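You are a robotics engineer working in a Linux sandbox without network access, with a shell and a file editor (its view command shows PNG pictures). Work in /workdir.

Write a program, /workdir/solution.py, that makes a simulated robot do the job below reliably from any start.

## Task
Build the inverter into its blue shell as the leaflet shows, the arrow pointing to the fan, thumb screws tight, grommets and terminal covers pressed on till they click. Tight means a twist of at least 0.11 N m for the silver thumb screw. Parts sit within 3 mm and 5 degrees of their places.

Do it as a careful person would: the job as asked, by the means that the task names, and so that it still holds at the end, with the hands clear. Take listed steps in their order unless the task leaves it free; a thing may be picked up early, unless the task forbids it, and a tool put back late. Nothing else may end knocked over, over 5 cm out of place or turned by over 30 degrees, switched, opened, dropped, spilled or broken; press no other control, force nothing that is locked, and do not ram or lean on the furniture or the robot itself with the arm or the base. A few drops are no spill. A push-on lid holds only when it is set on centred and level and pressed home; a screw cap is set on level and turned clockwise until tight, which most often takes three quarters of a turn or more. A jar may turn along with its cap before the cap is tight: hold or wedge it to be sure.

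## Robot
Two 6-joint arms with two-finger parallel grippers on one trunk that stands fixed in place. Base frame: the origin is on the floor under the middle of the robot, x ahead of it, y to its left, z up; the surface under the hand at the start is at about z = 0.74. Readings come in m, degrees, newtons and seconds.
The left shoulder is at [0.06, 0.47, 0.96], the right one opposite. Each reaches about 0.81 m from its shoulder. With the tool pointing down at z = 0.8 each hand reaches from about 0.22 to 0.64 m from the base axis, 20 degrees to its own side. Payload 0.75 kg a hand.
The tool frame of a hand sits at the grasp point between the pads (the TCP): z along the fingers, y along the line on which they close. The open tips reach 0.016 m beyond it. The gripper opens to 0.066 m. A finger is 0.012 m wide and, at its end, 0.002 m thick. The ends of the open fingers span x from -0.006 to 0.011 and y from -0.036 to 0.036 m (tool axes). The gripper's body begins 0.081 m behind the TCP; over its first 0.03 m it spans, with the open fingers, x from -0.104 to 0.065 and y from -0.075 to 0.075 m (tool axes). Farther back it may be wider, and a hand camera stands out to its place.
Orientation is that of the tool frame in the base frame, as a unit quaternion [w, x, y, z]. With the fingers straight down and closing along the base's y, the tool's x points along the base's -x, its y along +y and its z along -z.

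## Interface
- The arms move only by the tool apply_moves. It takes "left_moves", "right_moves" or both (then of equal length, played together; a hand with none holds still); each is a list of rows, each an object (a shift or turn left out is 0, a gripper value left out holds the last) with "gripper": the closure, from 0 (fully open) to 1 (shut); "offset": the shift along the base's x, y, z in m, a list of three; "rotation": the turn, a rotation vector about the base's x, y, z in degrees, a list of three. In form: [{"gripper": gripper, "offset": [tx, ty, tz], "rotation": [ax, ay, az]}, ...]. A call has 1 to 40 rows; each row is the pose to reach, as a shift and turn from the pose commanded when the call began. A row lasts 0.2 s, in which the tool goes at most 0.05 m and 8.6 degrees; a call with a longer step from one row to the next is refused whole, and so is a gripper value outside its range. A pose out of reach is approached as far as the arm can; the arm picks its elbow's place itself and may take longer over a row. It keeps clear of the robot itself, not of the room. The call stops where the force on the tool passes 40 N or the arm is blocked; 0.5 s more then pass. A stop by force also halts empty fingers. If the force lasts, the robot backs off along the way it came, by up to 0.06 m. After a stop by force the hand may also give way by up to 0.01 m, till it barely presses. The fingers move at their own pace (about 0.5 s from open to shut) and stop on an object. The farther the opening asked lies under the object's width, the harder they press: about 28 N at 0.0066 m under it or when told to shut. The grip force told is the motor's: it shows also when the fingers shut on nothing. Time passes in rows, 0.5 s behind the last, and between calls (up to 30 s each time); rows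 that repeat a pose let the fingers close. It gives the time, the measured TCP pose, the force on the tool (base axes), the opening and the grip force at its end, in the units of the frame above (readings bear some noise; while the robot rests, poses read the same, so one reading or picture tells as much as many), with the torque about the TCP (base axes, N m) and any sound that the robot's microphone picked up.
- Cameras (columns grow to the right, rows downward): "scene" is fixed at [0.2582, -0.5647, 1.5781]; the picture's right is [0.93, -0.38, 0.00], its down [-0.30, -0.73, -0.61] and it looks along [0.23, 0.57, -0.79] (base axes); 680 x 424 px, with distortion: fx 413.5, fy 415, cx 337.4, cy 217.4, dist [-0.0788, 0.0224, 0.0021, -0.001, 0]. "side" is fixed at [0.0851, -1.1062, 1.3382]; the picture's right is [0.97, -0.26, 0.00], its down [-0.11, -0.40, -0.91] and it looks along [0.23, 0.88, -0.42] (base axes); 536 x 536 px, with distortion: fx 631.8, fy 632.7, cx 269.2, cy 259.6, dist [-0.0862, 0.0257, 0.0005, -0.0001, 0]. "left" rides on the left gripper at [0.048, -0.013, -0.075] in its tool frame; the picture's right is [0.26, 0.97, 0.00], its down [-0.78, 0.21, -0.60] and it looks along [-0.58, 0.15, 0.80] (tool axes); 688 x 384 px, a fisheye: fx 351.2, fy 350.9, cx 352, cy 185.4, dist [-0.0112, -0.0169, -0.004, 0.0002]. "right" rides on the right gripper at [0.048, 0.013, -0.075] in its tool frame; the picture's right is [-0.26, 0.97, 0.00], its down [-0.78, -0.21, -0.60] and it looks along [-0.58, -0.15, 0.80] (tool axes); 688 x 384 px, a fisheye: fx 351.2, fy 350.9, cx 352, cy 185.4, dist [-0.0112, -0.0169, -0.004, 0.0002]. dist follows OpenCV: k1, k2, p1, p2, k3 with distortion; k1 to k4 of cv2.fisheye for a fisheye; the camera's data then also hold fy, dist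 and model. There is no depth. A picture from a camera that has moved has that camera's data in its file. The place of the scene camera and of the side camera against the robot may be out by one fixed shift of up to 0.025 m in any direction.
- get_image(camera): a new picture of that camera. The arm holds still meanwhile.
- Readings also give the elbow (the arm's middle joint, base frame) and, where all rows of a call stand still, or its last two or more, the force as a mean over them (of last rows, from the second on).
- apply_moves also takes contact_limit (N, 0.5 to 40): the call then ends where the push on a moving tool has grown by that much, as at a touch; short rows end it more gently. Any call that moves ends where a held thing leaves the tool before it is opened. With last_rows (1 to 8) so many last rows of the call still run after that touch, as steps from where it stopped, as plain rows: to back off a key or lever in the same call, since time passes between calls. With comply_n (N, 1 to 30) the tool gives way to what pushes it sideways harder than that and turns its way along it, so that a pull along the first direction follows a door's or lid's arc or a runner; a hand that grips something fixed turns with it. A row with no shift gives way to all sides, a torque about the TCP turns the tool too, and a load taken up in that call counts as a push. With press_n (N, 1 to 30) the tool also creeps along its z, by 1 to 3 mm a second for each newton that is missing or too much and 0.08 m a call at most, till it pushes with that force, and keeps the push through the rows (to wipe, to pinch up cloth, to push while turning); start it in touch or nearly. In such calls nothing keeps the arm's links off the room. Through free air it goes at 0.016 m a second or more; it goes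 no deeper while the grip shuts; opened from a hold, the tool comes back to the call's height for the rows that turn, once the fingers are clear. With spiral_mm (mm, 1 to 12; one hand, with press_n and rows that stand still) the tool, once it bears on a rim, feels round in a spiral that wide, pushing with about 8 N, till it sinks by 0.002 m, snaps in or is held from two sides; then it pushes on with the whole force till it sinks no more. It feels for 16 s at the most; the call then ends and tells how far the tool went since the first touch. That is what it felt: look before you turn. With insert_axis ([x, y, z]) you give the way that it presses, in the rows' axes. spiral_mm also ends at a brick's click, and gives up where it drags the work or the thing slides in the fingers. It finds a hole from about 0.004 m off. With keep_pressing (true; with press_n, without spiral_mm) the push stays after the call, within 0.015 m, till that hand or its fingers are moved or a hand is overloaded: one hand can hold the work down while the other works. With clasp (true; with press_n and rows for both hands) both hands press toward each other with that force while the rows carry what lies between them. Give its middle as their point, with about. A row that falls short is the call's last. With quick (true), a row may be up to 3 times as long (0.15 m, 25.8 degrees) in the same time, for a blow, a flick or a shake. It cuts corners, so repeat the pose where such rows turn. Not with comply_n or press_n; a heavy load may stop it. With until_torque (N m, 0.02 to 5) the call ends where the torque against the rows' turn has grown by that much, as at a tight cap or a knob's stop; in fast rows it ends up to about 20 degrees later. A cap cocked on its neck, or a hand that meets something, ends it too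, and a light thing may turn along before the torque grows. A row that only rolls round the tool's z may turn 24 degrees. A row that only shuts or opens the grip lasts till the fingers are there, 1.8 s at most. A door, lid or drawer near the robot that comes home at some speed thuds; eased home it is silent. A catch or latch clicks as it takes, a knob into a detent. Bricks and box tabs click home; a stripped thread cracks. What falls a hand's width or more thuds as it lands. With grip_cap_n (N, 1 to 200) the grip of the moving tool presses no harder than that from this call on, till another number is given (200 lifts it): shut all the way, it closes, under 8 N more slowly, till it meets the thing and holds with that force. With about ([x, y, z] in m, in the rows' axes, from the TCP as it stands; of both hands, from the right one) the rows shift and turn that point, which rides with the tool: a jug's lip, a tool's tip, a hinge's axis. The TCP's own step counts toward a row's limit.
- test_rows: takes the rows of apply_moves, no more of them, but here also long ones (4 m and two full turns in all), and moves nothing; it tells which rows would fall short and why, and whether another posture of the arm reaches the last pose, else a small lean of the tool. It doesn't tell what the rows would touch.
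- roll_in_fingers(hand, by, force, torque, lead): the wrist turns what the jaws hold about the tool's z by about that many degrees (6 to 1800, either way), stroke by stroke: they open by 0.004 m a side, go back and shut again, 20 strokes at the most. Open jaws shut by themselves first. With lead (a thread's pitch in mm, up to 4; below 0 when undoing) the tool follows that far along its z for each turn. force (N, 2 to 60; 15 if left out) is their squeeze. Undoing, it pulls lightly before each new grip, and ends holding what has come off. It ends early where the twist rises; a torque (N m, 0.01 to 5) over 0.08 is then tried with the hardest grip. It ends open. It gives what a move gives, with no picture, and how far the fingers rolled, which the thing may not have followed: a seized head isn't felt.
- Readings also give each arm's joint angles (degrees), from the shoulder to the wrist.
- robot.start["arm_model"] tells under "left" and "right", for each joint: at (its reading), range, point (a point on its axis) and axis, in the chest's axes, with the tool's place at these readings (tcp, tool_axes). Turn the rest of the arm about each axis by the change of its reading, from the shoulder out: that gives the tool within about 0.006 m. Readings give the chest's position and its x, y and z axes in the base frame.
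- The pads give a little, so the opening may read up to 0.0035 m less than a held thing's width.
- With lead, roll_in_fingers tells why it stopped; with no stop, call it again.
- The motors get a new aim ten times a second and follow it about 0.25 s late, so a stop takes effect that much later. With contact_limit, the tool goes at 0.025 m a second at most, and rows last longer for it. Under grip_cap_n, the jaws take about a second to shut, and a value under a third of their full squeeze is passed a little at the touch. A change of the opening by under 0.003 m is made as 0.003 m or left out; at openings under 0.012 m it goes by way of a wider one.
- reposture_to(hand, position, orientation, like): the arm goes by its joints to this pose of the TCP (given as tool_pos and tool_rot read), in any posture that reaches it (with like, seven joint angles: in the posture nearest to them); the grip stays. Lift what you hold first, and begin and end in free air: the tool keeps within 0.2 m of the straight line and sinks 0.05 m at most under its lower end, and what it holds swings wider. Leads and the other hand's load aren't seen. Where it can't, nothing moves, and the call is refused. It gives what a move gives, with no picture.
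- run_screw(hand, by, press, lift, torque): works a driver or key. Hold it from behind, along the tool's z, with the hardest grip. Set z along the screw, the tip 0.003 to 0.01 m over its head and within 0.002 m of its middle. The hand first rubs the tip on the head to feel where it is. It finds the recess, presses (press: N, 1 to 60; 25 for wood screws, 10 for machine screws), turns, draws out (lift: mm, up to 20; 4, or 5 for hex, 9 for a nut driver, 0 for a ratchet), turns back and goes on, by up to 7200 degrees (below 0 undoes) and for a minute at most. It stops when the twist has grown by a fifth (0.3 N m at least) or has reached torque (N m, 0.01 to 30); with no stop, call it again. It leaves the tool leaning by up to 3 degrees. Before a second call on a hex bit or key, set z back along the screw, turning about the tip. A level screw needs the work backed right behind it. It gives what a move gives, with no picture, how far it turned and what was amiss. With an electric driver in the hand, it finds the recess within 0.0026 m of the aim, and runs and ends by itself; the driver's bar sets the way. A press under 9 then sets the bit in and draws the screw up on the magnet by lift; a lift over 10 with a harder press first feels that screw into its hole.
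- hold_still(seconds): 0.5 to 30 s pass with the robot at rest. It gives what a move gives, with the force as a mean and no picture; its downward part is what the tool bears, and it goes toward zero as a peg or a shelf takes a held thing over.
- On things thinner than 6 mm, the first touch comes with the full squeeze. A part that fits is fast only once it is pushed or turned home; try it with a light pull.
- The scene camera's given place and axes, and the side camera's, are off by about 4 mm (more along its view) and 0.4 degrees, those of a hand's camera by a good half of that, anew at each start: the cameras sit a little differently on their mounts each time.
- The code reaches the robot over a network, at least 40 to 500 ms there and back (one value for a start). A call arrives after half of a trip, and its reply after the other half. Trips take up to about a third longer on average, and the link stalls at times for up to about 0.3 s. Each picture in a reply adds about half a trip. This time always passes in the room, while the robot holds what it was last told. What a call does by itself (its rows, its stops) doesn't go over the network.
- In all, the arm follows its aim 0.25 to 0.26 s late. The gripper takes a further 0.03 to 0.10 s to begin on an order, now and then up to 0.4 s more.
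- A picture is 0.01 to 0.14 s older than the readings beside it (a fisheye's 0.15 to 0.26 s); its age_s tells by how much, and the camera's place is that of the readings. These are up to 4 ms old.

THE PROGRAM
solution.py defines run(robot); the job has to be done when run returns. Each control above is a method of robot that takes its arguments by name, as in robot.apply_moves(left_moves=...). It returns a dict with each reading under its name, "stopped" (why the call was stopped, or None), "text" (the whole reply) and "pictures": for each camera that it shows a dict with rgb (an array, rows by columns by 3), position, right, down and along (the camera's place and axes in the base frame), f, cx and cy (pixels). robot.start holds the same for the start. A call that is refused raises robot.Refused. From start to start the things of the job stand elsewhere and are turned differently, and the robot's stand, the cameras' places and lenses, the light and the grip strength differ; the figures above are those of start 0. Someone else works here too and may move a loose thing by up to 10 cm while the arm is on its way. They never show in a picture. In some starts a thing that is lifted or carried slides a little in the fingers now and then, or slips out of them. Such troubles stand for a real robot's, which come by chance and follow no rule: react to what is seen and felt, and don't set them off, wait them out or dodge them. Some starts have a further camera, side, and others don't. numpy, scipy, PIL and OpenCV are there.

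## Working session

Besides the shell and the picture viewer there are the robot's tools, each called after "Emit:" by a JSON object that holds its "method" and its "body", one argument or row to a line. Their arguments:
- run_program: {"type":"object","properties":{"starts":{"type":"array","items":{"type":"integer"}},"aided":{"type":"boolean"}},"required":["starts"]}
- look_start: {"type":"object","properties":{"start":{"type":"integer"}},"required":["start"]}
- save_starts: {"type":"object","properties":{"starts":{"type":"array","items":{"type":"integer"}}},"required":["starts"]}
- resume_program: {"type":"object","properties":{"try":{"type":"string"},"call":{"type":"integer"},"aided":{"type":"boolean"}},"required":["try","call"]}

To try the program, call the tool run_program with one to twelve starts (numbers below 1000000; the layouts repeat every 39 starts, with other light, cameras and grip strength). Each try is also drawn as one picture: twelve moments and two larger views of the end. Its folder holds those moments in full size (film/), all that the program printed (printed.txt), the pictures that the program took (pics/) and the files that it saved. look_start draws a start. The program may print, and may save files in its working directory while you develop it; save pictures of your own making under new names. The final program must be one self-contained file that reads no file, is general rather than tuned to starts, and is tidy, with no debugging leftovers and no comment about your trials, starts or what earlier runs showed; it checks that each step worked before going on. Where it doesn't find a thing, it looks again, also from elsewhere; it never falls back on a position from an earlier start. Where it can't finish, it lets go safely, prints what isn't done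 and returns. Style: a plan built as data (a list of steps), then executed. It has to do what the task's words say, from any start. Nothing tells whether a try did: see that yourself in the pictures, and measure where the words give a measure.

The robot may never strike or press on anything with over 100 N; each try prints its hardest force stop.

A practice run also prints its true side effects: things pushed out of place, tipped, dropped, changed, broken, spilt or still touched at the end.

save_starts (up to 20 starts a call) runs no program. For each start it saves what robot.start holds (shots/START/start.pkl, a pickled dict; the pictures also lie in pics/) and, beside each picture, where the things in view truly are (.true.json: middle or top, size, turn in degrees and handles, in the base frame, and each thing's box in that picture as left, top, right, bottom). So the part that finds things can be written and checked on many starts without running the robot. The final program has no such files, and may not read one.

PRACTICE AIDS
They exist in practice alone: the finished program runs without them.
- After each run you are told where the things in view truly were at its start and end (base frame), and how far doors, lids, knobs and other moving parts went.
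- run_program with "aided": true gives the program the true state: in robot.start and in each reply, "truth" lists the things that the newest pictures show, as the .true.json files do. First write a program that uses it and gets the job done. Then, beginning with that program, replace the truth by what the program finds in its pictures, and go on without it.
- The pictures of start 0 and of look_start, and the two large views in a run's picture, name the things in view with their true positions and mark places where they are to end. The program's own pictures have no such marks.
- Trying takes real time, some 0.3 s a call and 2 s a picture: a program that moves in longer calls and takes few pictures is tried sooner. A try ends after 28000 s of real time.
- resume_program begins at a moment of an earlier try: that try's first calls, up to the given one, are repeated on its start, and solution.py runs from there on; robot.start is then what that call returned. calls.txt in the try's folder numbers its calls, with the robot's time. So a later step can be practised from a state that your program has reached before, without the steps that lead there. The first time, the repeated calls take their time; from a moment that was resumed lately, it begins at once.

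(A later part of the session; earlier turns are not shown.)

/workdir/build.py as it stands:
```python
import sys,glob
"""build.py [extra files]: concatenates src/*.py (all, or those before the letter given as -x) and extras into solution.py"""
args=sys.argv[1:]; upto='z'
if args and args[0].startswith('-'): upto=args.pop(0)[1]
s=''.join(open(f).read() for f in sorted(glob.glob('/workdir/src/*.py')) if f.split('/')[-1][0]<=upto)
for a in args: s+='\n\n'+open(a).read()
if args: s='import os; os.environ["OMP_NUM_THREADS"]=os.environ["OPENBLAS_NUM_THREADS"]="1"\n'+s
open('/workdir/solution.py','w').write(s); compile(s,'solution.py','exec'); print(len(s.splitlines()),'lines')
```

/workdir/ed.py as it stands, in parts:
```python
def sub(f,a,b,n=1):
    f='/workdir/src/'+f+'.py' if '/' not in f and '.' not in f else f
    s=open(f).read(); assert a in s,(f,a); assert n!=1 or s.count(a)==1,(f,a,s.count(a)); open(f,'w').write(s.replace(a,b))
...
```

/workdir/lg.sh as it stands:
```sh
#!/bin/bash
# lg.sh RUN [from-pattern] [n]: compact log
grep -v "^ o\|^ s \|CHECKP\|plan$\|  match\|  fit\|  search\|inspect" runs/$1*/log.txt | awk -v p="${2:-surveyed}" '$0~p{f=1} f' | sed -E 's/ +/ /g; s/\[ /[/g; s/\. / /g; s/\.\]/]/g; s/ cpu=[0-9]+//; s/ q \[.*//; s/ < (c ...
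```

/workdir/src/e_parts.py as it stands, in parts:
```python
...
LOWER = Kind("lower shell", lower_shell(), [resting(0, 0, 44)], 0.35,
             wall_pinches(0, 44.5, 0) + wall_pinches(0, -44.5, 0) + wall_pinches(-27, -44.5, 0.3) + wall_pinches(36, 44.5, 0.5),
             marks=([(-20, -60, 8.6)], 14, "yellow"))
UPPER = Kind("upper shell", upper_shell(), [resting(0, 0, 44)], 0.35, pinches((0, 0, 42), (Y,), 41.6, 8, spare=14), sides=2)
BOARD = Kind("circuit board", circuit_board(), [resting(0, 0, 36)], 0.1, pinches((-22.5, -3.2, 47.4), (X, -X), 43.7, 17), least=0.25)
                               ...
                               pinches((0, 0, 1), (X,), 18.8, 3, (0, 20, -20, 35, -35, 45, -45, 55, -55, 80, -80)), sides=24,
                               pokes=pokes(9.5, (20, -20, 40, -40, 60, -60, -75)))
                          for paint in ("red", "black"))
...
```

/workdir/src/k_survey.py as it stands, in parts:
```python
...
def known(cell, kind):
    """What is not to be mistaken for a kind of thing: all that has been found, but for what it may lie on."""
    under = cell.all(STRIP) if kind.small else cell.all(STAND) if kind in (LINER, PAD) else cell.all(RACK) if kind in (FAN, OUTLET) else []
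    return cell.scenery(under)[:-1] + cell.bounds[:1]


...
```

```bash
cd /workdir && cat src/j_find.py; cat ed.py; cat exp/skip.txt
```

```text
# ---------------------------------------------------------------- finding things in pictures

Match = namedtuple("Match", "score gain T rest")
TELLING = ("yellow", "red", "copper", "brass")


class Chart:
    """A grid on a level of the base frame, onto which pictures are laid as if seen from above."""

    def __init__(self, centre, half, step):
        self.step = step
        x, y = (c + step * np.arange(-round(h / step), round(h / step) + 1) for c, h in zip(centre, np.ones(2) * half))
        self.points = np.stack([*np.meshgrid(x, y, indexing="ij"), np.full((len(x), len(y)), centre[2])], -1).astype(np.float32)

    def cells(self, points):
        return (points[..., :2] - self.points[0, 0, :2]) / self.step

    def lay(self, view, hidden=(), rim=3 * MM):
        """Where the grid falls in a picture, and what each cell is worth: less from afar, nothing where a `hidden` shape covers or shades it."""
        eye = view.T[:3, 3]
        uv = view.project(self.points)
        height = eye[2] - self.points[0, 0, 2]
        covered = np.zeros(uv.shape[:2], np.uint8)
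        for shape, T in hidden:
            for solid in shape.solids:
                corners = apply(T, solid.corners)
                rays = np.vstack([corners, corners * (1, 1, 0) + TABLE * Z]) - eye
                shadow = self.cells(eye - rays * height / np.minimum(rays[:, 2:], -0.03))
                cv2.fillConvexPoly(covered, cv2.convexHull(shadow[:, ::-1].round().astype(np.int32)), 1)
        covered = cv2.dilate(covered, np.ones((2 * round(rim / self.step) + 1,) * 2))
        worth = view.sample(view.clear, uv) * (1 - covered) * (height ** 2 / ((self.points - eye) ** 2).sum(axis=-1)) ** 2
        return uv, np.float32(worth)

    def blur(self, image, width):
        return cv2.GaussianBlur(image, (0, 0), width / self.step)

    def share(self, views, paint, hidden=()):
        """How much of each cell has a paint, over all pictures."""
        total = weight = np.float32(0)
        for view in views:
            uv, worth = self.lay(view, hidden)
            if worth.max() > 0.05:
                total, weight = total + worth * view.sample(view.shows(paint), uv) / 255, weight + worth
        return total / (weight + 0.05) + np.zeros(self.points.shape[:2], np.float32)

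    def peaks(self, image, apart, count):
        """The places of the highest values."""
        image, found = image.copy(), []
        for _ in range(count):
            i, j = np.unravel_index(image.argmax(), image.shape)
            if image[i, j] > 0.05:
                found.append(self.points[i, j].astype(float))
                cv2.circle(image, (int(j), int(i)), round(apart / self.step), 0, -1)
        return found


def evidence(view, paint, uv):
    """For (1) or against (-1) a paint at some pixels. Bare bench speaks against it most."""
    like, bench = (view.sample(view.shows(p), uv) / np.float32(255) for p in (paint, "bench"))
    return like - (1 - like) * (0.25 + 0.75 * bench)


def match(views, shape, rests, at, hidden=()):
    """The resting pose near a point in which a shape best explains the best few pictures, or None."""
    step = float(np.clip(shape.radius / 18, 0.8 * MM, 5 * MM))
    margin = round((0.45 * shape.radius + 4 * MM) / step)
    chart = Chart(at, 1.25 * shape.radius + margin * step, step)
    inner = (slice(margin, -margin),) * 2
    laid = [(view, *chart.lay(view, hidden, 0)) for view in views if norm(view.T[:3, 3] - at) < 0.45]
    laid = [(view.T[:3, 3], worth, {p: worth * evidence(view, p, uv) for p in set(shape.paints) - {"", "any"}})
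            for view, uv, worth in sorted(laid, key=lambda one: -one[2][inner].sum())[:3]]
    points, best = chart.points[inner], None
    for rest in rests if laid else ():
        for T in spins(np.eye(4), rest.turns):
            T = shift(at[0], at[1], TABLE) @ T @ rest.T
            T[:2, 3] += at[:2] - apply(T, shape.middle)[:2]
            gain, most = 0, 0
            for eye, worth, votes in laid:
                solid = shape.cast(apply(inv(T), eye), unit(points.reshape(-1, 3) - eye) @ T[:3, :3])[1]
                paints = shape.paints[solid].reshape(points.shape[:2])
                stencils = {p: np.float32(paints == p) * (3 if p in TELLING and p != shape.paints[0] else 1) for p in votes}
                own = sum(cv2.matchTemplate(votes[p], stencils[p], cv2.TM_CCORR) for p in votes)
                gain = gain + (own + 3 * cv2.dilate(own, np.ones((2 * round(1.6 * MM / step) + 1,) * 2))) / 4
                most = most + cv2.matchTemplate(worth + np.float32(0.05), sum(stencils.values()), cv2.TM_CCORR)
            i, j = np.unravel_index(gain.argmax(), gain.shape)
            if best is None or gain[i, j] * step ** 2 > best.gain:
                best = Match(gain[i, j] / most[i, j], gain[i, j] * step ** 2, shift((i - margin) * step, (j - margin) * step) @ T, rest)
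    return best


def without_lines(image, length):
    """An image less the straight streaks in it that are at least so many cells long."""
    streaks, half = 0, length // 2
    for angle in np.radians(np.arange(0, 180, 12)):
        end = np.round(half * np.array([np.cos(angle), np.sin(angle)])).astype(int)
        line = cv2.line(np.zeros((2 * half + 1,) * 2, np.uint8), (half - end).tolist(), (half + end).tolist(), 1)
        streaks = np.maximum(streaks, cv2.morphologyEx(image, cv2.MORPH_OPEN, line))
    return image - streaks


def search(views, kind, centre, half, hidden=(), count=1):
    """The best matches for a kind of thing within an area, the best first."""
    size, found = kind.shape.radius, []
    chart = Chart(np.r_[centre[:2], TABLE + apply(kind.rests[0].T, kind.shape.middle)[2]], half, np.clip(size / 8, 1.5 * MM, 6 * MM))
    share = chart.blur(chart.share(views, kind.shape.paints[0], hidden), size / 8)
    if kind.small:
        share = without_lines(share, round(3.5 * size / chart.step))
    share = chart.blur(cv2.morphologyEx(share, cv2.MORPH_OPEN, np.ones((1 + round(7 * MM / chart.step),) * 2)), size / 3)
    matches = [match(views, kind.shape, kind.rests, spot, hidden) for spot in chart.peaks(share, 1.2 * size, count + 1 + 3 * (size < 0.04))]
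    for one in sorted(filter(None, matches), key=lambda m: -m.gain * max(m.score, 0)):
        if all(norm((one.T - other.T)[:2, 3]) > 0.9 * size for other in found):
            found.append(one)
    return found


def largest_patch(mask):
    count, labels, stats, _ = cv2.connectedComponentsWithStats(np.uint8(mask))
    return labels == 1 + stats[1:, cv2.CC_STAT_AREA].argmax() if count > 1 else None


def find_bounds(views):
    """Where the bench ends, as a flat shape of what lies round it, and where the leaflet stands; each with its pose."""
    chart = Chart((0.52, 0, TABLE), (0.38, 0.75), 4 * MM)
    top = largest_patch(cv2.morphologyEx(np.uint8(chart.share(views, "bench") > 0.5), cv2.MORPH_OPEN, np.ones((4, 4))))
    if top is None:
        raise Trouble("the bench is not to be seen")
    x, y = (np.where(top, chart.points[..., k], np.nan) / MM for k in (0, 1))
    near = np.percentile(np.nanmin(x[:, top.any(axis=0)], axis=0), 25)
    rows = y[top.any(axis=1)][3:90]
    right, left = np.percentile(np.nanmin(rows, axis=1), 8), np.percentile(np.nanmax(rows, axis=1), 85)
    bounds = [(Shape([box(*sides, (-1, 0), "any") for sides in (
        ((0, near), (-900, 900)), ((0, 1000), (-900, right)), ((0, 1000), (left, 900)))], 20.0), shift(z=TABLE))]
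    paper = (chart.share(views, "paper", bounds) > 0.4) & (chart.points[..., 0] > near * MM + 0.3)
    paper = largest_patch(cv2.morphologyEx(np.uint8(paper), cv2.MORPH_CLOSE, np.ones((5, 5))))
    if paper is not None and paper.sum() > 100:
        corners = cv2.approxPolyDP(cv2.convexHull(chart.points[paper][:, :2].copy()), 0.012, True)[:, 0]
        sides = [(a, b) for a, b in zip(corners, np.roll(corners, -1, axis=0)) if abs(wrap(heading(b - a) + 90)) < 30]
        for a, b in sorted(sides, key=lambda side: -norm(side[1] - side[0]))[:1]:
            bounds.append((leaflet(), flat(*(a + b) / 2, heading(b - a) + 90)))
    return bounds
def sub(f,a,b,n=1):
    f='/workdir/src/'+f+'.py' if '/' not in f and '.' not in f else f
    s=open(f).read(); assert a in s,(f,a); assert n!=1 or s.count(a)==1,(f,a,s.count(a)); open(f,'w').write(s.replace(a,b))
def cut(f,a,b,new):
    f='/workdir/src/'+f+'.py' if '/' not in f and '.' not in f else f
    s=open(f).read(); i=s.index(a); j=s.index(b,i+1) if b else len(s); open(f,'w').write(s[:i]+new+s[j:])
{9:['grommet'],27:['grommet']}
```

```bash
cd /workdir && cat > /tmp/e.py <<'E'
from ed import *
sub('k_survey','''    """What is not to be mistaken for a kind of thing: all that has been found, but for what it may lie on."""''','''    """What is not to be mistaken for a kind of thing: all that has been found, but for what it may lie on, and what is round the bench."""''')
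sub('k_survey',"+ cell.bounds[:1]\n","+ ([] if kind in (LOWER, UPPER, BOARD) else cell.bounds[:1])\n")
sub('e_parts',"(20, -20, 40, -40, 60, -60, -75)","(20, -20, 40, -40, 60, -60)")
E
PYTHONPATH=. python /tmp/e.py && python build.py exp/hook.py
```

```text
2693 lines
```

Emit:
{"method": "run_program", "body": {
  "starts": [3,9,27],
  "aided": true
}}

```text
start 3: the program ran to its end; ended at 721 s after 377 calls; force stops 0; side effects: none; picture: runs/030_start3/film.png
truly, at the start (base frame, m): blue lower shell middle [0.501, 0.026, 0.769], turned 30.0 degrees; pale green insulating liner middle [0.475, 0.295, 0.758], turned -90.0 degrees; tested circuit board middle [0.325, 0.265, 0.764], turned -176.0 degrees; pink thermal pad middle [0.559, 0.298, 0.758], turned -78.0 degrees; blue finned upper shell middle [0.356, -0.426, 0.761], turned 63.0 degrees; black fan end middle [0.52, -0.199, 0.771], turned 180.0 degrees; black outlet end middle [0.52, -0.27, 0.77], turned 0.0 degrees; black rubber grommet middle [0.323, -0.156, 0.749], turned -159.0 degrees; silver thumb screw middle [0.588, 0.191, 0.747], turned -175.0 degrees; black rubber grommet middle [0.6, 0.237, 0.749], turned -117.0 degrees; silver thumb screw middle [0.328, -0.22, 0.747], turned 125.0 degrees; black rubber grommet middle [0.397, -0.202, 0.749], turned -3.0 degrees; silver thumb screw middle [0.604, -0.15, 0.747], turned 39.0 degrees; black rubber grommet middle [0.516, 0.181, 0.749], turned -179.0 degrees; silver thumb screw middle [0.364, -0.127, 0.747], turned 143.0 degrees; black terminal cover middle [0.67, -0.285, 0.749], turned 90.0 degrees
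truly, at the end (base frame, m): blue lower shell middle [0.501, 0.026, 0.769], turned 30.0 degrees; pale green insulating liner middle [0.475, 0.295, 0.758], turned -90.0 degrees; tested circuit board middle [0.325, 0.265, 0.764], turned -176.0 degrees; pink thermal pad middle [0.559, 0.298, 0.758], turned -78.0 degrees; blue finned upper shell middle [0.356, -0.426, 0.761], turned 63.0 degrees; black fan end middle [0.52, -0.199, 0.771], turned 180.0 degrees; black outlet end middle [0.52, -0.27, 0.77], turned 0.0 degrees; black rubber grommet middle [0.323, -0.156, 0.749], turned -159.0 degrees; silver thumb screw middle [0.588, 0.191, 0.747], turned -175.0 degrees; black rubber grommet middle [0.6, 0.237, 0.749], turned -117.0 degrees; silver thumb screw middle [0.328, -0.22, 0.747], turned 125.0 degrees; black rubber grommet middle [0.397, -0.202, 0.749], turned -3.0 degrees; silver thumb screw middle [0.604, -0.15, 0.747], turned 39.0 degrees; black rubber grommet middle [0.516, 0.181, 0.749], turned -179.0 degrees; silver thumb screw middle [0.364, -0.127, 0.747], turned 143.0 degrees; black terminal cover middle [0.621, -0.336, 0.749], turned 86.0 degrees
Trying again to press the grommets into the flanges: the circuit board is nowhere to be seen.
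Trying again to press the grommets into the flanges: the circuit board is nowhere to be seen.
Trying again to press the grommets into the flanges: the circuit board is nowhere to be seen.
Trying again to press the grommets into the flanges: the circuit board is nowhere to be seen.
Trying again to press the grommets into the flanges: row 1 steps farther than a row can; nothing moved.
Trying again to press the grommets into the flanges: row 1 steps farther than a row can; nothing moved.
Trying again to press the grommets into the flanges: row 1 steps farther than a row can; nothing moved.
Trying again to press the grommets into the flanges: row 1 steps farther than a row can; nothing moved.
Trying again to press the grommets into the flanges: row 1 steps farther than a row can; nothing moved.
Giving up: row 1 steps farther than a row can; nothing moved.
Not done: press the grommets into the flanges
Not done: lay the liner in the lower shell
Not done: set the circuit board on the liner
Not done: lay the thermal pad on the heat sink
Not done: slide the fan end in at the arrow's head
Not done: slide the outlet end in
Not done: put the upper shell on
Not done: screw the thumb screws tight
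Not done: press the red cover on
Not done: press the black cover on

start 9: the program ran to its end; ended at 1100 s after 508 calls; force stops 0; side effects: none; picture: runs/030_start9/film.png
truly, at the start (base frame, m): blue lower shell middle [0.41, -0.03, 0.769], turned -90.0 degrees; pale green insulating liner middle [0.425, 0.245, 0.758], turned -90.0 degrees; tested circuit board middle [0.295, 0.281, 0.764], turned 3.0 degrees; pink thermal pad middle [0.51, 0.245, 0.758], turned -90.0 degrees; blue finned upper shell middle [0.302, -0.332, 0.761], turned -84.0 degrees; black fan end middle [0.47, -0.248, 0.771], turned -180.0 degrees; black outlet end middle [0.47, -0.32, 0.77], turned 0.0 degrees; black rubber grommet middle [0.535, -0.065, 0.749], turned 121.0 degrees; silver thumb screw middle [0.367, -0.18, 0.747], turned 47.0 degrees; black rubber grommet middle [0.311, 0.13, 0.749], turned 40.0 degrees; silver thumb screw middle [0.23, -0.097, 0.747], turned 158.0 degrees; black rubber grommet middle [0.21, 0.047, 0.749], turned 29.0 degrees; silver thumb screw middle [0.386, -0.227, 0.747], turned -3.0 degrees; black rubber grommet middle [0.305, -0.095, 0.749], turned 112.0 degrees; silver thumb screw middle [0.448, -0.4, 0.747], turned -94.0 degrees; black terminal cover middle [0.665, -0.213, 0.749], turned -140.0 degrees
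truly, at the end (base frame, m): blue lower shell middle [0.377, -0.038, 0.769], turned 90.0 degrees; pale green insulating liner middle [0.376, -0.037, 0.745], turned 90.0 degrees; tested circuit board middle [0.295, 0.281, 0.764], turned 3.0 degrees; pink thermal pad middle [0.51, 0.245, 0.758], turned -90.0 degrees; blue finned upper shell middle [0.302, -0.332, 0.761], turned -84.0 degrees; black fan end middle [0.47, -0.248, 0.771], turned -180.0 degrees; black outlet end middle [0.47, -0.32, 0.77], turned 0.0 degrees; black rubber grommet middle [0.223, -0.05, 0.749], turned -103.0 degrees; silver thumb screw middle [0.367, -0.18, 0.747], turned 47.0 degrees; black rubber grommet middle [0.311, 0.13, 0.749], turned 40.0 degrees; silver thumb screw middle [0.23, -0.097, 0.747], turned 158.0 degrees; black rubber grommet middle [0.21, 0.047, 0.749], turned 29.0 degrees; silver thumb screw middle [0.386, -0.227, 0.747], turned -3.0 degrees; black rubber grommet middle [0.248, 0.176, 0.749], turned 37.0 degrees; silver thumb screw middle [0.448, -0.4, 0.747], turned -94.0 degrees; black terminal cover middle [0.665, -0.213, 0.749], turned -140.0 degrees
Done: press the grommets into the flanges
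Trying again to lay the liner in the lower shell: the liner has left the fingers.
Done: lay the liner in the lower shell
Trying again to set the circuit board on the liner: the circuit board is not where it was.
Trying again to set the circuit board on the liner: the circuit board is nowhere to be seen.
Trying again to set the circuit board on the liner: the circuit board is nowhere to be seen.
Trying again to set the circuit board on the liner: the circuit board is nowhere to be seen.
Trying again to set the circuit board on the liner: the circuit board is nowhere to be seen.
Trying again to set the circuit board on the liner: row 11 steps farther than a row can; nothing moved.
Giving up: row 10 steps farther than a row can; nothing moved.
Not done: set the circuit board on the liner
Not done: lay the thermal pad on the heat sink
Not done: slide the fan end in at the arrow's head
Not done: slide the outlet end in
Not done: put the upper shell on
Not done: screw the thumb screws tight
Not done: press the red cover on
Not done: press the black cover on

start 27: the program ran to its end; ended at 140 s after 61 calls; force stops 1, the hardest at 40 N; side effects: none; picture: runs/030_start27/film.png
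truly, at the start (base frame, m): blue lower shell middle [0.388, -0.063, 0.769], turned 91.0 degrees; pale green insulating liner middle [0.425, 0.245, 0.758], turned -90.0 degrees; tested circuit board middle [0.298, 0.236, 0.764], turned -19.0 degrees; pink thermal pad middle [0.49, 0.241, 0.745], turned -88.0 degrees; blue finned upper shell middle [0.343, -0.472, 0.761], turned 93.0 degrees; black fan end middle [0.47, -0.249, 0.771], turned 180.0 degrees; black outlet end middle [0.47, -0.32, 0.77], turned 0.0 degrees; black rubber grommet middle [0.54, -0.044, 0.749], turned 99.0 degrees; silver thumb screw middle [0.323, 0.105, 0.747], turned 103.0 degrees; black rubber grommet middle [0.537, 0.005, 0.749], turned -156.0 degrees; silver thumb screw middle [0.258, -0.213, 0.747], turned -85.0 degrees; black rubber grommet middle [0.218, 0.037, 0.749], turned 100.0 degrees; silver thumb screw middle [0.402, 0.094, 0.747], turned -140.0 degrees; black rubber grommet middle [0.21, -0.059, 0.749], turned -29.0 degrees; silver thumb screw middle [0.354, -0.299, 0.747], turned -62.0 degrees; black terminal cover middle [0.659, -0.304, 0.749], turned 76.0 degrees
truly, at the end (base frame, m): blue lower shell middle [0.388, -0.063, 0.769], turned 91.0 degrees; pale green insulating liner middle [0.427, 0.244, 0.758], turned -89.0 degrees; tested circuit board middle [0.309, 0.184, 0.766], turned -34.0 degrees; pink thermal pad middle [0.49, 0.241, 0.745], turned -88.0 degrees; blue finned upper shell middle [0.343, -0.472, 0.761], turned 93.0 degrees; black fan end middle [0.47, -0.249, 0.771], turned 180.0 degrees; black outlet end middle [0.47, -0.32, 0.77], turned 0.0 degrees; black rubber grommet middle [0.54, -0.044, 0.749], turned 99.0 degrees; silver thumb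 screw middle [0.323, 0.105, 0.747], turned 103.0 degrees; black rubber grommet middle [0.537, 0.005, 0.749], turned -156.0 degrees; silver thumb screw middle [0.258, -0.213, 0.747], turned -85.0 degrees; black rubber grommet middle [0.218, 0.037, 0.749], turned 100.0 degrees; silver thumb screw middle [0.402, 0.094, 0.747], turned -140.0 degrees; black rubber grommet middle [0.21, -0.059, 0.749], turned -29.0 degrees; silver thumb screw middle [0.354, -0.299, 0.747], turned -62.0 degrees; black terminal cover middle [0.659, -0.304, 0.749], turned 76.0 degrees
Giving up: the left hand was stopped in row 8 (left hand): the force on the tool passed its limit at 40 N (the readings are from after the stop); the commanded pose is now the measured one.
Not done: press the grommets into the flanges
Not done: lay the liner in the lower shell
Not done: set the circuit board on the liner
Not done: lay the thermal pad on the heat sink
Not done: slide the fan end in at the arrow's head
Not done: slide the outlet end in
Not done: put the upper shell on
Not done: screw the thumb screws tight
Not done: press the red cover on
Not done: press the black cover on
```

```bash
cd /workdir && for s in 3 9 27; do echo "#### $s"; ./lg.sh 030_start$s surveyed 70; done; tail -30 runs/030_start27/log.txt | cut -c1-250
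```

```text
#### 3
== t=168 c=77 surveyed low[501 29 770] y31 t0 up[362 -424 761] y64 t0 liner[472 298 758] y90 t0 board lost fan lost out[524 -266 770] y0 t4 rack lost stand[507 299 748] y91 t0 strip[310 23 747] y-89 t
== t=168 c=77 seek board
 -> board lost true[325 265 764] y-176 t0
 -> board lost true[325 265 764] y-176 t0
 -> board lost true[325 265 764] y-176 t0
 -> board lost true[325 265 764] y-176 t0
 -> board lost true[325 265 764] y-176 t0
 -> board lost true[325 265 764] y-176 t0
 TROUBLE ('the circuit board is nowhere to be seen',) @ seek
== t=308 c=147 seek board
 -> board lost true[325 265 764] y-176 t0
 -> board lost true[325 265 764] y-176 t0
 -> board lost true[325 265 764] y-176 t0
 -> board lost true[325 265 764] y-176 t0
 -> board lost true[325 265 764] y-176 t0
 TROUBLE ('the circuit board is nowhere to be seen',) @ seek
== t=433 c=212 seek board
 -> board lost true[325 265 764] y-176 t0
 -> board lost true[325 265 764] y-176 t0
 -> board lost true[325 265 764] y-176 t0
 -> board lost true[325 265 764] y-176 t0
 TROUBLE ('the circuit board is nowhere to be seen',) @ seek
== t=557 c=273 seek board
 -> board lost true[325 265 764] y-176 t0
 -> board lost true[325 265 764] y-176 t0
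 -> board lost true[325 265 764] y-176 t0
 -> board lost true[325 265 764] y-176 t0
 -> board lost true[325 265 764] y-176 t0
 TROUBLE ('the circuit board is nowhere to be seen',) @ seek
== t=681 c=338 seek board
 !! REFUSED apply_moves row 1 steps farther than a row can; nothing moved
 !! REFUSED apply_moves row 1 steps farther than a row can; nothing moved
 !! REFUSED apply_moves row 1 steps farther than a row can; nothing moved
 !! REFUSED apply_moves row 1 steps farther than a row can; nothing moved
 !! REFUSED apply_moves row 1 steps farther than a row can; nothing moved
 !! REFUSED apply_moves row 1 steps farther than a row can; nothing moved
 !! REFUSED apply_moves row 1 steps farther than a row can; nothing moved
 !! REFUSED apply_moves row 1 steps farther than a row can; nothing moved
 !! REFUSED apply_moves row 1 steps farther than a row can; nothing moved
 !! REFUSED apply_moves row 1 steps farther than a row can; nothing moved
 !! REFUSED apply_moves row 1 steps farther than a row can; nothing moved
 !! REFUSED apply_moves row 1 steps farther than a row can; nothing moved
== t=719 c=377 end
#### 9
== t=165 c=67 surveyed low[413 -32 770] y-90 t0 up[303 -334 761] y96 t0 liner[429 243 759] y89 t0 board[318 519 764] y-1 t0 fan lost out[473 -323 771] y0 t2 rack lost stand[465 243 748] y89 t0 strip[2
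== t=165 c=67 seek fan
 -> fan[473 -250 771] y180 t2 true[470 -248 771] y-180 t88
== t=248 c=107 take gro0[539 -67 748] y-0 t0 right tilt 15 w 15
 shut 12.8 [-0.7 -0.4 0.6 -0.3 0.1 -0.2] gro0[539 -67 747] y120 t0 true[535 -65 749] y121 t0
 inhand 12.8 [-0.4 -0.7 -2.2 -0.7 0.2 0.1]
== t=274 c=116 bring gro0 to bench [225 -50 752.7]
 entered 0.0 [0 1.4 -0.6 0.1 -0.1 -0.4] F [0.5 0.8 -1.4] gap 12.8
 sunk True [-0.4 -0.2 -1 -0 0.1 -0 ] F [-2.2 -3.5 -1.6] gap 12.8
 result gro0 True [0 1.2 -0.5 0.1 0.2 -0 ] true[223 -50 749] y-103 t0 case true[410 -30 769] y-90 t0
== t=297 c=129 take liner[430 243 759] y90 t0 left tilt 15 w 0.8
 shut 0.0 [-1.2 -0.7 1.6 -0.1 0.1 -0.1] liner[430 243 759] y90 t0 true[425 245 758] y-90 t0
 TROUBLE ('the liner has left the fingers',) @ check_load < pick < fetch
== t=330 c=141 seek liner
 -> liner[426 244 759] y89 t0 true[421 245 758] y-90 t0
== t=342 c=146 take liner[426 244 759] y89 t0 left tilt 15 w 0.8
 shut 0.0 [-0.1 0.1 -0.4 0.1 0.1 -0.4] liner[426 244 759] y89 t0 true[421 245 758] y-90 t0
 inhand 0.0 [0.2 0.2 -0.3 0.2 0.1 0 ]
== t=360 c=154 bring liner to seat [413.6 -31.5 743.2]
 entered 0.008 [0 1.2 7.5 0.3 -0.1 0.1] F [-4.5 7 -1.9] gap 0.0
 sunk True [-0.4 -0.6 0.2 -0.3 0.1 -0.2] F [-2.1 3.1 -1.5] gap 0.0
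== t=386 c=168 take gro1[308 -96 749] y0 t0 left tilt 15 w 15
 shut 12.5 [0.1 0.1 -0 -0.2 -0 -0.2] gro1[308 -96 749] y0 t0 true[305 -95 749] y112 t0
 inhand 12.5 [0.4 -1.4 -1.3 -1.4 0.1 -0.1]
== t=405 c=177 bring gro1 to bench [250 175 752.7]
 entered 0.0 [-0.3 0.3 -1.1 0.3 0.5 0.3] F [1.3 -0.3 -1.8] gap 12.5
 sunk True [-0.1 0.1 -1.3 0.1 -0.1 0.1] F [0.2 -0.8 -1.3] gap 12.5
 result gro1 True [-0 1.8 -0.2 0 0.1 -0 ] true[248 176 749] y37 t0 case true[409 -30 769] y-90 t0
== t=426 c=189 take low[415 -39 770] y-90 t0 right tilt 0 w 3
 shut 3.2 [0.3 -0.2 0.3 -0.2 0.1 0.2] low[413 -32 770] y-90 t0 true[409 -30 769] y-90 t0
 inhand 3.2 [-0.4 -1.2 -3.1 -3.1 0.7 -0.2]
== t=451 c=199 bring low to bench [380 -40 740]
 entered 0.0 [-1.4 -0.2 1.6 0.1 0.4 0 ] F [-4 -3.5 -3.9] gap 3.2
 sunk True [0.1 -1.5 0.8 -0.3 -0 0 ] F [4.5 3.9 -3.4] gap 3.2
 result low True [0.6 -1.2 0.2 0.1 -0 0.1] true[377 -38 769] y90 t0 case true[377 -38 769] y90 t0
== t=473 c=210 take board[318 520 764] y-0 t0 left tilt 30 w 43.7
 TROUBLE ('the circuit board is not where it was',) @ sight < close_in < pick < fetch
== t=498 c=216 seek board
 -> board lost true[295 281 764] y3 t0
 -> board lost true[295 281 764] y3 t0
 -> board lost true[295 281 764] y3 t0
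 -> board lost true[295 281 764] y3 t0
 -> board lost true[295 281 764] y3 t0
 TROUBLE ('the circuit board is nowhere to be seen',) @ seek
== t=638 c=282 seek board
 -> board lost true[295 281 764] y3 t0
 -> board lost true[295 281 764] y3 t0
 -> board lost true[295 281 764] y3 t0
 -> board lost true[295 281 764] y3 t0
 TROUBLE ('the circuit board is nowhere to be seen',) @ seek
== t=773 c=344 seek board
 -> board lost true[295 281 764] y3 t0
 -> board lost true[295 281 764] y3 t0
 -> board lost true[295 281 764] y3 t0
 -> board lost true[295 281 764] y3 t0
 -> board lost true[295 281 764] y3 t0
 -> board lost true[295 281 764] y3 t0
 TROUBLE ('the circuit board is nowhere to be seen',) @ seek
== t=925 c=415 seek board
 -> board lost true[295 281 764] y3 t0
 -> board lost true[295 281 764] y3 t0
 -> board lost true[295 281 764] y3 t0
 -> board lost true[295 281 764] y3 t0
 TROUBLE ('the circuit board is nowhere to be seen',) @ seek
== t=1055 c=482 seek board
 -> board lost true[295 281 764] y3 t0
 -> board lost true[295 281 764] y3 t0
 !! REFUSED apply_moves row 11 steps farther than a row can; nothing moved
 !! REFUSED apply_moves row 11 steps farther than a row can; nothing moved
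 !! REFUSED apply_moves row 10 steps farther than a row can; nothing moved
#### 27
  -> red[ 586. -355.  749.] y0 t0 true[ 659. -304.  749.] y76.0 t0
  search black cover 0.67/303@0.658,-0.308 0.07/60@0.537,0.004 0.03/18@0.209,-0.060 -0.04/-27@0.217,0.036 -0.08/-82@0.542,-0.048
== t=108 c=47 cpu=22 inspect black cover [ 657.9 -308.2  749.5]
 o22 r red:0.90/0.5 | 
  match black cover 0.81
  fit [0.92] []
  -> blk[ 657. -309.  749.] y0 t0 true[ 659. -304.  749.] y76.0 t0
  search grommet 0.74/499@0.537,0.001 0.70/499@0.540,-0.048 0.70/376@0.283,0.274 0.70/334@0.219,0.035 0.72/292@0.210,-0.061 0.50/233@0.269,0.241 0.27/84@0.270,0.087
== t=112 c=49 cpu=24 inspect grommet [537.2   0.8 748.6]
 o23 r low:0.88/0.7 | 
  match grommet 0.76
  fit [0.95] []
  -> gro0[537.   1. 748.] y-0 t0 true[537.   5. 749.] y-156.0 t0
== t=119 c=51 cpu=24 inspect grommet [539.8 -47.8 748.6]
 o24 r low:0.98/0.3 gro0:0.98/0.6 | 
  match grommet 0.66
  fit [0.94] []
  -> gro1[540. -48. 748.] y-0 t0 true[540. -44. 749.] y99.0 t0
== t=121 c=53 cpu=25 inspect grommet [286.3 271.2 746.8]
 o25 l strip:0.70/0.8 board:0.36/0.9 stand:0.93/0.4 | liner:0.38(219)
  match grommet 0.81
  fit [] [0.3]
 o26 l liner:0.58/0.5 stand:0.91/0.3 | 
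  match grommet 0.61
  fit [] [0.15]
  -> gro2 lost true[210. -59. 749.] y-29.0 t0
== t=133 c=58 cpu=25 inspect grommet [218.7  34.9 748.6]
   !! 135.9 stopped in row 8 (left hand): the force on the tool passed its limit at 40 N (the readings are from after the stop); the commanded pose is now the measured one
   TROUBLE ('the left hand was stopped in row 8 (left hand): the force on the tool passed its limit at 40 N (the readings are from after the stop); the commanded pose is now the measured one',) @ play < steer < go < travel < look_at < inspect < find 
== t=140 c=61 cpu=25 end
```

View /workdir/runs/030_start27/film.png

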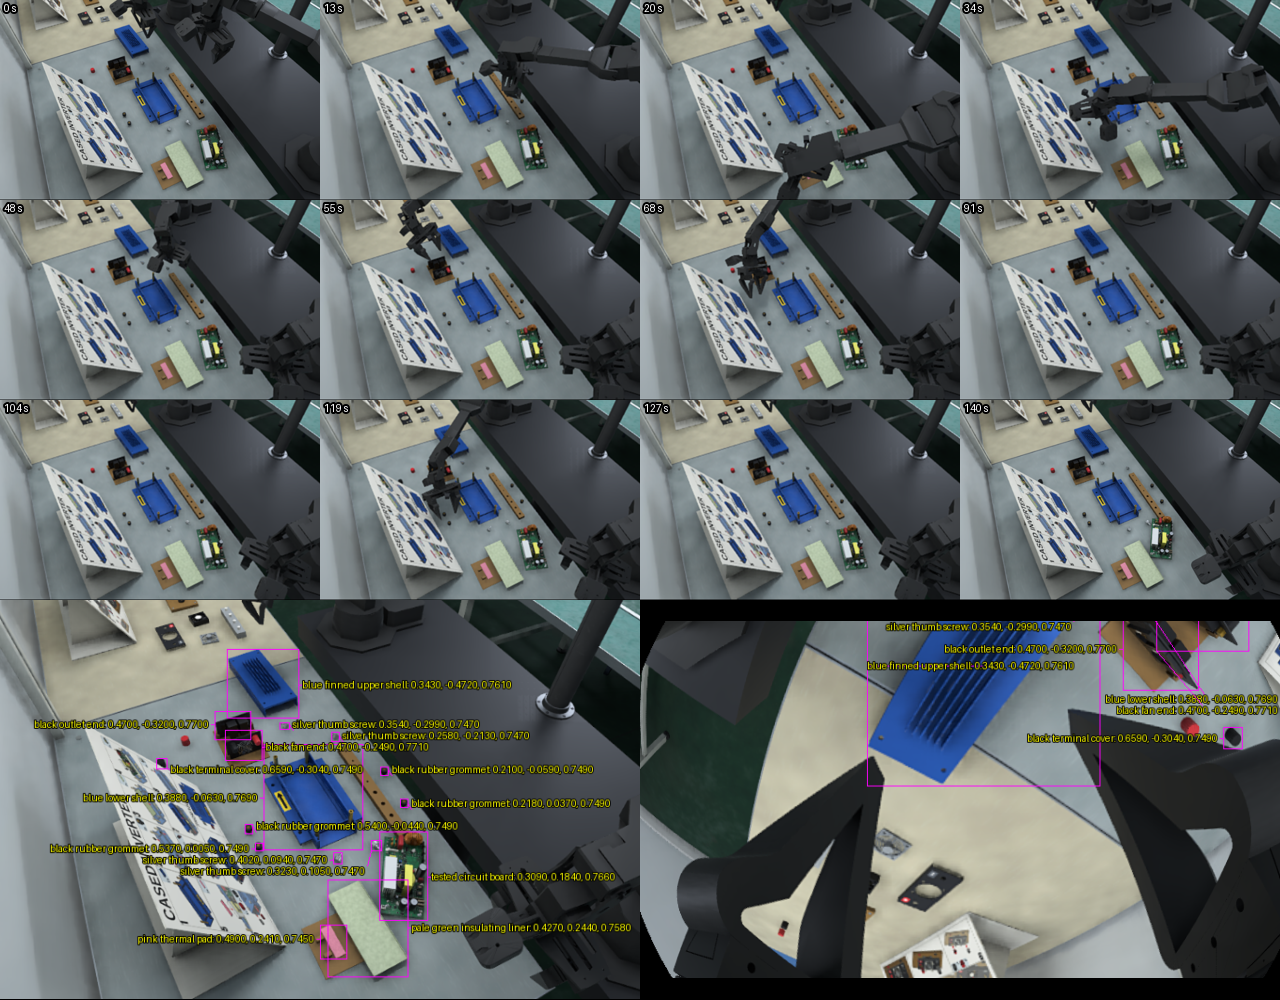

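```bash
cd /workdir && for s in 3 9 27; do grep -m12 "search\|match" runs/030_start$s/log.txt | cut -c1-200; echo; done; grep -n -B3 -A3 -m1 REFUSED runs/030_start3/log.txt | cut -c1-200; sed -n '335,350p' runs/030_start3/calls.txt | cut -c1-300; tail -5 runs/030_start3/steers.txt;  tail -3 runs/030_start9/steers.txt
```

```text
  search lower shell 0.78/34556@0.493,0.025 0.48/18190@0.344,-0.464
  match lower shell 0.78
  search upper shell 0.83/26080@0.349,-0.420
  match upper shell 0.83
  search liner 0.87/17774@0.476,0.298
  match liner 0.87
  search circuit board 0.22/2476@0.230,0.577 0.18/1774@0.485,0.627
  match circuit board 0.22
  search fan end 0.24/947@0.523,-0.259 0.18/976@0.322,0.293
  search outlet end 0.67/1492@0.525,-0.273 0.22/1107@0.331,0.293
  match outlet end 0.67
  search rack 

  search lower shell 0.82/30058@0.403,-0.029 0.38/15311@0.295,-0.323
  match lower shell 0.82
  search upper shell 0.76/26543@0.290,-0.324
  match upper shell 0.76
  search liner 0.71/11587@0.421,0.251
  match liner 0.71
  search circuit board 0.23/3867@0.315,0.537 0.19/2107@0.557,0.584
  match circuit board 0.23
  search fan end 0.24/942@0.468,-0.328 0.05/230@0.300,0.320
  search outlet end 0.47/1573@0.471,-0.331 0.23/1002@0.264,0.304
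  match outlet end 0.47
  search rack 

  search lower shell 0.76/31838@0.389,-0.052 0.44/15541@0.343,-0.463
  match lower shell 0.76
  search upper shell 0.79/22848@0.344,-0.463
  match upper shell 0.79
  search liner 0.77/13736@0.422,0.248
  match liner 0.77
  search circuit board 0.30/5136@0.309,0.523 0.24/3439@0.552,0.561
  match circuit board 0.3
  search fan end 0.28/1239@0.465,-0.329 -0.01/-28@0.311,0.284
  search outlet end 0.59/2343@0.468,-0.333 0.24/879@0.302,0.270
  match outlet end 0.59
  search rack 

383- o168 l  | 
384- o169 l  | 
385- o170 r up:0.96/0.5 | 
386:   !! REFUSED apply_moves row 1 steps farther than a row can; nothing moved
387-   !! REFUSED apply_moves row 1 steps farther than a row can; nothing moved
388-   !! REFUSED apply_moves row 1 steps farther than a row can; nothing moved
389-   !! REFUSED apply_moves row 1 steps farther than a row can; nothing moved
335 672.9 s get_image
336 677.0 s apply_moves
337 681.0 s apply_moves
338 681.1 s get_image
339 690.2 s apply_moves
340 691.6 s apply_moves
341 691.7 s get_image
342 692.7 s apply_moves
343 692.9 s get_image
344 693.8 s apply_moves
345 694.0 s get_image
346 695.0 s apply_moves
347 695.1 s get_image
348 696.1 s apply_moves
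349 696.2 s get_image
350 698.8 s apply_moves
left - 24.483 44.398 55.607 2.999 54.489 134.403 23.828 17.565 -20.767 42.497 -0.753 -17.723 -56.159 -41.848 48.052 -99.049 -1.947 41.223 -356.000 -34.628 -27.678 -659.284 -35.433 275.087 0.000 0.000 0.000 0.000 0.000 0.000
left - 42.724 51.933 45.542 -6.403 48.797 133.434 32.633 21.660 -25.492 39.321 -1.643 -18.506 -76.374 -49.324 54.974 -90.721 0.588 42.400 -400.927 -68.107 10.764 -738.523 -36.990 308.065 0.000 0.000 0.000 0.000 0.000 0.000
left - 8.000 -14.000 121.000 0.000 73.000 87.917 16.745 -6.678 8.236 39.048 9.494 -35.347 -52.860 19.023 -92.322 -79.413 26.976 -88.838 -462.026 -107.566 54.743 -811.100 -36.520 341.985 0.000 0.000 0.000 0.000 0.000 0.000
right - 1.338 -0.358 127.362 -2.387 76.735 -43.280 -3.363 6.841 3.401 -1.225 1.738 4.247 -0.042 0.159 -0.262 -0.300 0.267 0.150 0.031 -0.230 0.158 0.033 -0.265 0.067 0.000 0.000 0.000 0.000 0.000 0.000
right - 8.000 -14.000 121.000 0.000 73.000 -21.565 2.703 -5.565 -2.460 1.084 -1.614 8.696 -0.324 -0.342 0.162 0.125 0.206 -0.456 0.016 -0.174 0.067 -0.072 -0.171 0.119 0.000 0.000 0.000 0.000 0.000 0.000
right - 8.000 -14.000 121.000 0.000 73.000 33.422 -10.231 -19.508 33.602 -7.664 -20.219 -12.766 26.658 50.938 -87.257 20.510 52.932 33.342 268.128 565.799 -934.592 171.846 510.404 234.015 0.000 0.000 0.000 0.000 0.000 0.000
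left - 14.095 10.619 117.774 -9.631 86.731 -26.861 20.342 -13.414 18.388 13.031 0.126 -8.031 -0.010 0.211 -0.277 0.334 0.255 -0.258 0.008 -0.304 0.231 0.029 -0.132 0.136 0.000 0.000 0.000 0.000 0.000 0.000
left - 8.000 -14.000 121.000 0.000 73.000 -13.560 -2.610 -10.649 1.502 3.987 -5.999 5.816 0.044 -0.228 0.074 -0.228 0.264 0.233 0.004 -0.230 0.134 0.146 -0.132 0.045 0.000 0.000 0.000 0.000 0.000 0.000
```

```bash
cd /workdir && python - <<'E'
import numpy as np
np.set_printoptions(linewidth=200,precision=1,suppress=True)
for s in (3,9):
    L=[l.split() for l in open(f'runs/030_start{s}/steers.txt')]
    n=0
    for i,l in enumerate(L):
        v=np.array(l[2:],float)
        if np.abs(v[12:18]).max()>1.5:
            if n==0:
                for p in [x for x in L[:i] if x[0]==l[0]][-3:]:
                    w=np.array(p[2:],float); print('  ',s,p[0],p[1],w[:6],'miss',w[12:18],'bias',w[18:24])
            print(s,i,l[0],l[1],v[:6],'miss',v[12:18],'bias',v[18:24]); n+=1
            if n>4: break
E
cat src/f_arm.py; grep -n "!!" runs/030_start3/log.txt | grep -v REFUSED | head -5 | cut -c1-300;  grep -n "!!" runs/030_start9/log.txt | grep -v REFUSED | head -5 | cut -c1-300
```

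```text
   3 left - [-22.4  14.4 106.9   9.4  74.4  27.6] miss [ 0.1  0.1 -0.2  0.   0.   0.1] bias [ 0.  -0.2  0.2 -0.1 -0.  -0. ]
   3 left - [-45.7  38.4  88.3  28.5 100.5  -3.7] miss [ 0.1 -0.  -0.1 -0.1 -0.2  0.1] bias [ 0.  -0.2  0.2 -0.1 -0.  -0. ]
   3 left - [-39.6  -5.  139.3  12.7  76.5   7. ] miss [ 0.  -0.1  0.3 -0.  -0.5  0.1] bias [ 0.1 -0.2  0.1 -0.1 -0.1 -0. ]
3 175 left - [ 27.  -12.9 146.7 -10.4  68.4  50.8] miss [-52.8   5.6  -5.5  18.2   6.2 -34.5] bias [ 0.1 -0.2  0.2 -0.1 -0.4  0. ]
3 176 left - [  8.  -14.  121.    0.   73.    8.2] miss [ 1.  -0.5  0.8 21.  12.9 -2.7] bias [-42.1   4.2  -4.2  14.5   4.5 -27.6]
3 177 left - [37.2 42.7 54.9 25.7 68.1 82.1] miss [ 33.9 -24.2  55.8 115.5 -49.8 -97.4] bias [-41.3   3.9  -3.5  31.2  14.8 -29.8]
3 178 left - [-58.2 -10.4 139.4  27.   69.9  42.1] miss [  19.9    8.3  -27.5 -127.5  -36.9  133.4] bias [ -14.2  -15.5   41.1  123.7  -25.  -107.7]
3 179 left - [-32.  -33.9 152.1   9.5  44.6 135. ] miss [  -6.4   31.8  -40.5 -110.4  -11.7   40.5] bias [  1.7  -8.9  19.1  21.7 -54.5  -1. ]
   9 right - [14.1 41.  64.3 32.1 55.5 95. ] miss [-0.1  0.1 -0.2  0.2  0.1 -0. ] bias [-0.  -0.1  0.1 -0.1 -0.1 -0. ]
   9 right - [30.9 46.2 58.5 31.5 46.6 86.6] miss [ 0.1 -0.   0.3  0.3  0.3 -0.4] bias [-0.1 -0.   0.1 -0.  -0.  -0.1]
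   9 right - [  8.  -14.  121.    0.   73.   43.1] miss [-0.1 -0.2 -0.1  0.2  0.   0.1] bias [-0.  -0.   0.1 -0.   0.1 -0.4]
9 187 right - [ 28.  -12.  143.3  15.   76.6  19.4] miss [-0.9  0.2 -1.1 -0.7 -0.4  1.6] bias [-0.1 -0.1  0.   0.   0.1 -0.4]
9 188 right - [ -1.7 -12.4 147.6  16.6  77.4 -38.1] miss [28.8  0.6 -5.3 -2.4 -1.2 59. ] bias [-0.8 -0.  -0.9 -0.6 -0.3  0.9]
9 189 right - [  8.  -14.  121.    0.   73.   10.4] miss [  1.3  -0.8   5.3 -12.    4.1  13. ] bias [22.3 -0.  -5.1 -2.5 -1.2 48.1]
9 190 right - [45.  29.3 75.3 26.5 70.5 71.4] miss [-15.5  16.9 -33.6  -0.8  21.4  -6.2] bias [ 23.4  -0.6  -0.9 -12.1   2.   58.5]
9 191 right - [  8.  -14.  121.    0.   73.   32.6] miss [ 19.2  -6.3  20.6  -7.1 -12.8  21.5] bias [ 10.9  12.9 -27.7 -12.8  19.2  53.6]


# ---------------------------------------------------------------- the arms

UPPER_ARM, FOREARM, WRIST = np.hypot(0.3, 0.06), 0.3, 0.2
CROOK = np.degrees(np.arctan2(0.06, 0.3))
JOINT_RANGE = np.array([[-60, -90, 14, -150, 8, -163], [120, 66, 165, 150, 118, 163]])
POINTING_DOWN = turn(Y, 180)


class Chain:
    """The geometry of one arm. Joints are in degrees: waist, shoulder, elbow, forearm roll, pitch, roll."""

    def __init__(self, side):
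        self.sense = 1 if side == "right" else -1
        self.shoulder = np.array([0.06, -0.47 * self.sense, 0.96])

    def links(self, q):
        """The frames just after each joint, and last the tool's."""
        frames = [pose(self.shoulder) @ turn(Z, self.sense * q[0])]
        for length, axis, angle in ((0, Y, q[1] + CROOK), (UPPER_ARM, Y, q[2] - CROOK), (FOREARM, Z, self.sense * q[3]),
                                    (0, Y, q[4]), (0, Z, self.sense * q[5]), (WRIST, Z, 0)):
            frames.append(frames[-1] @ shift(z=length) @ turn(axis, angle))
        return frames

    def forward(self, q):
        return self.links(q)[-1]

    def jacobian(self, q):
        """The tool's shift (m) and turn (radians) in base axes for each degree of each joint."""
        *frames, tool = self.links(q)
        axes = np.array([T[:3, 1] if k in (1, 2, 4) else self.sense * T[:3, 2] for k, T in enumerate(frames)])
        arms = tool[:3, 3] - np.array([T[:3, 3] for T in frames])
        return np.radians(np.c_[np.cross(axes, arms), axes].T)

    def inverse(self, T):
        """The joints for a pose, or for each of many; NaN where it is out of reach."""
        x, y, z = np.moveaxis(T[..., :3, 3] - WRIST * T[..., :3, 2] - self.shoulder, -1, 0)
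        span = np.sqrt(x * x + y * y + z * z)
        span = np.where((span > 0.1) & (span < UPPER_ARM + FOREARM), span, np.nan)
        waist = np.arctan2(y, x)
        lean = np.arctan2(np.hypot(x, y), z) - np.arccos((UPPER_ARM ** 2 + span ** 2 - FOREARM ** 2) / (2 * UPPER_ARM * span))
        bend = np.pi - np.arccos((UPPER_ARM ** 2 + FOREARM ** 2 - span ** 2) / (2 * UPPER_ARM * FOREARM))
        rx, ry, rz = np.moveaxis(T[..., :3, :3], (-2, -1), (0, 1))
        rx, ry = np.cos(waist) * rx + np.sin(waist) * ry, np.cos(waist) * ry - np.sin(waist) * rx
        rx, rz = np.cos(lean + bend) * rx - np.sin(lean + bend) * rz, np.cos(lean + bend) * rz + np.sin(lean + bend) * rx
        q = np.degrees(np.stack([self.sense * waist, lean, bend, self.sense * np.arctan2(ry[2], rx[2]),
                                 np.arccos(np.clip(rz[2], -1, 1)), self.sense * np.arctan2(rz[1], -rz[0])], -1))
        q += (0, -CROOK, CROOK, 0, 0, 0)
        return np.where(((q >= JOINT_RANGE[0]) & (q <= JOINT_RANGE[1])).all(axis=-1, keepdims=True), q, np.nan)


def lag(chain, q):
    """By how many degrees weight leaves each joint off its aim, and by how many friction holds it back."""
    _, shoulder, elbow, wrist, _, _, tool = (np.hypot(*(T[:2, 3] - chain.shoulder[:2])) for T in chain.links(q))
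    upper, fore, hand = elbow - shoulder, wrist - elbow, tool - wrist
    return (np.array([0, 0.27 + 3.15 * upper + 2.25 * fore + 0.6 * hand, 1.3 * fore - 0.1, 0, 0, 0]),
            np.array([0.19, 0.6 + 1.7 * upper + 0.95 * fore + 0.6 * hand, 0.38 + 0.35 * fore, 0.29, 0.32, 0.27]))
```

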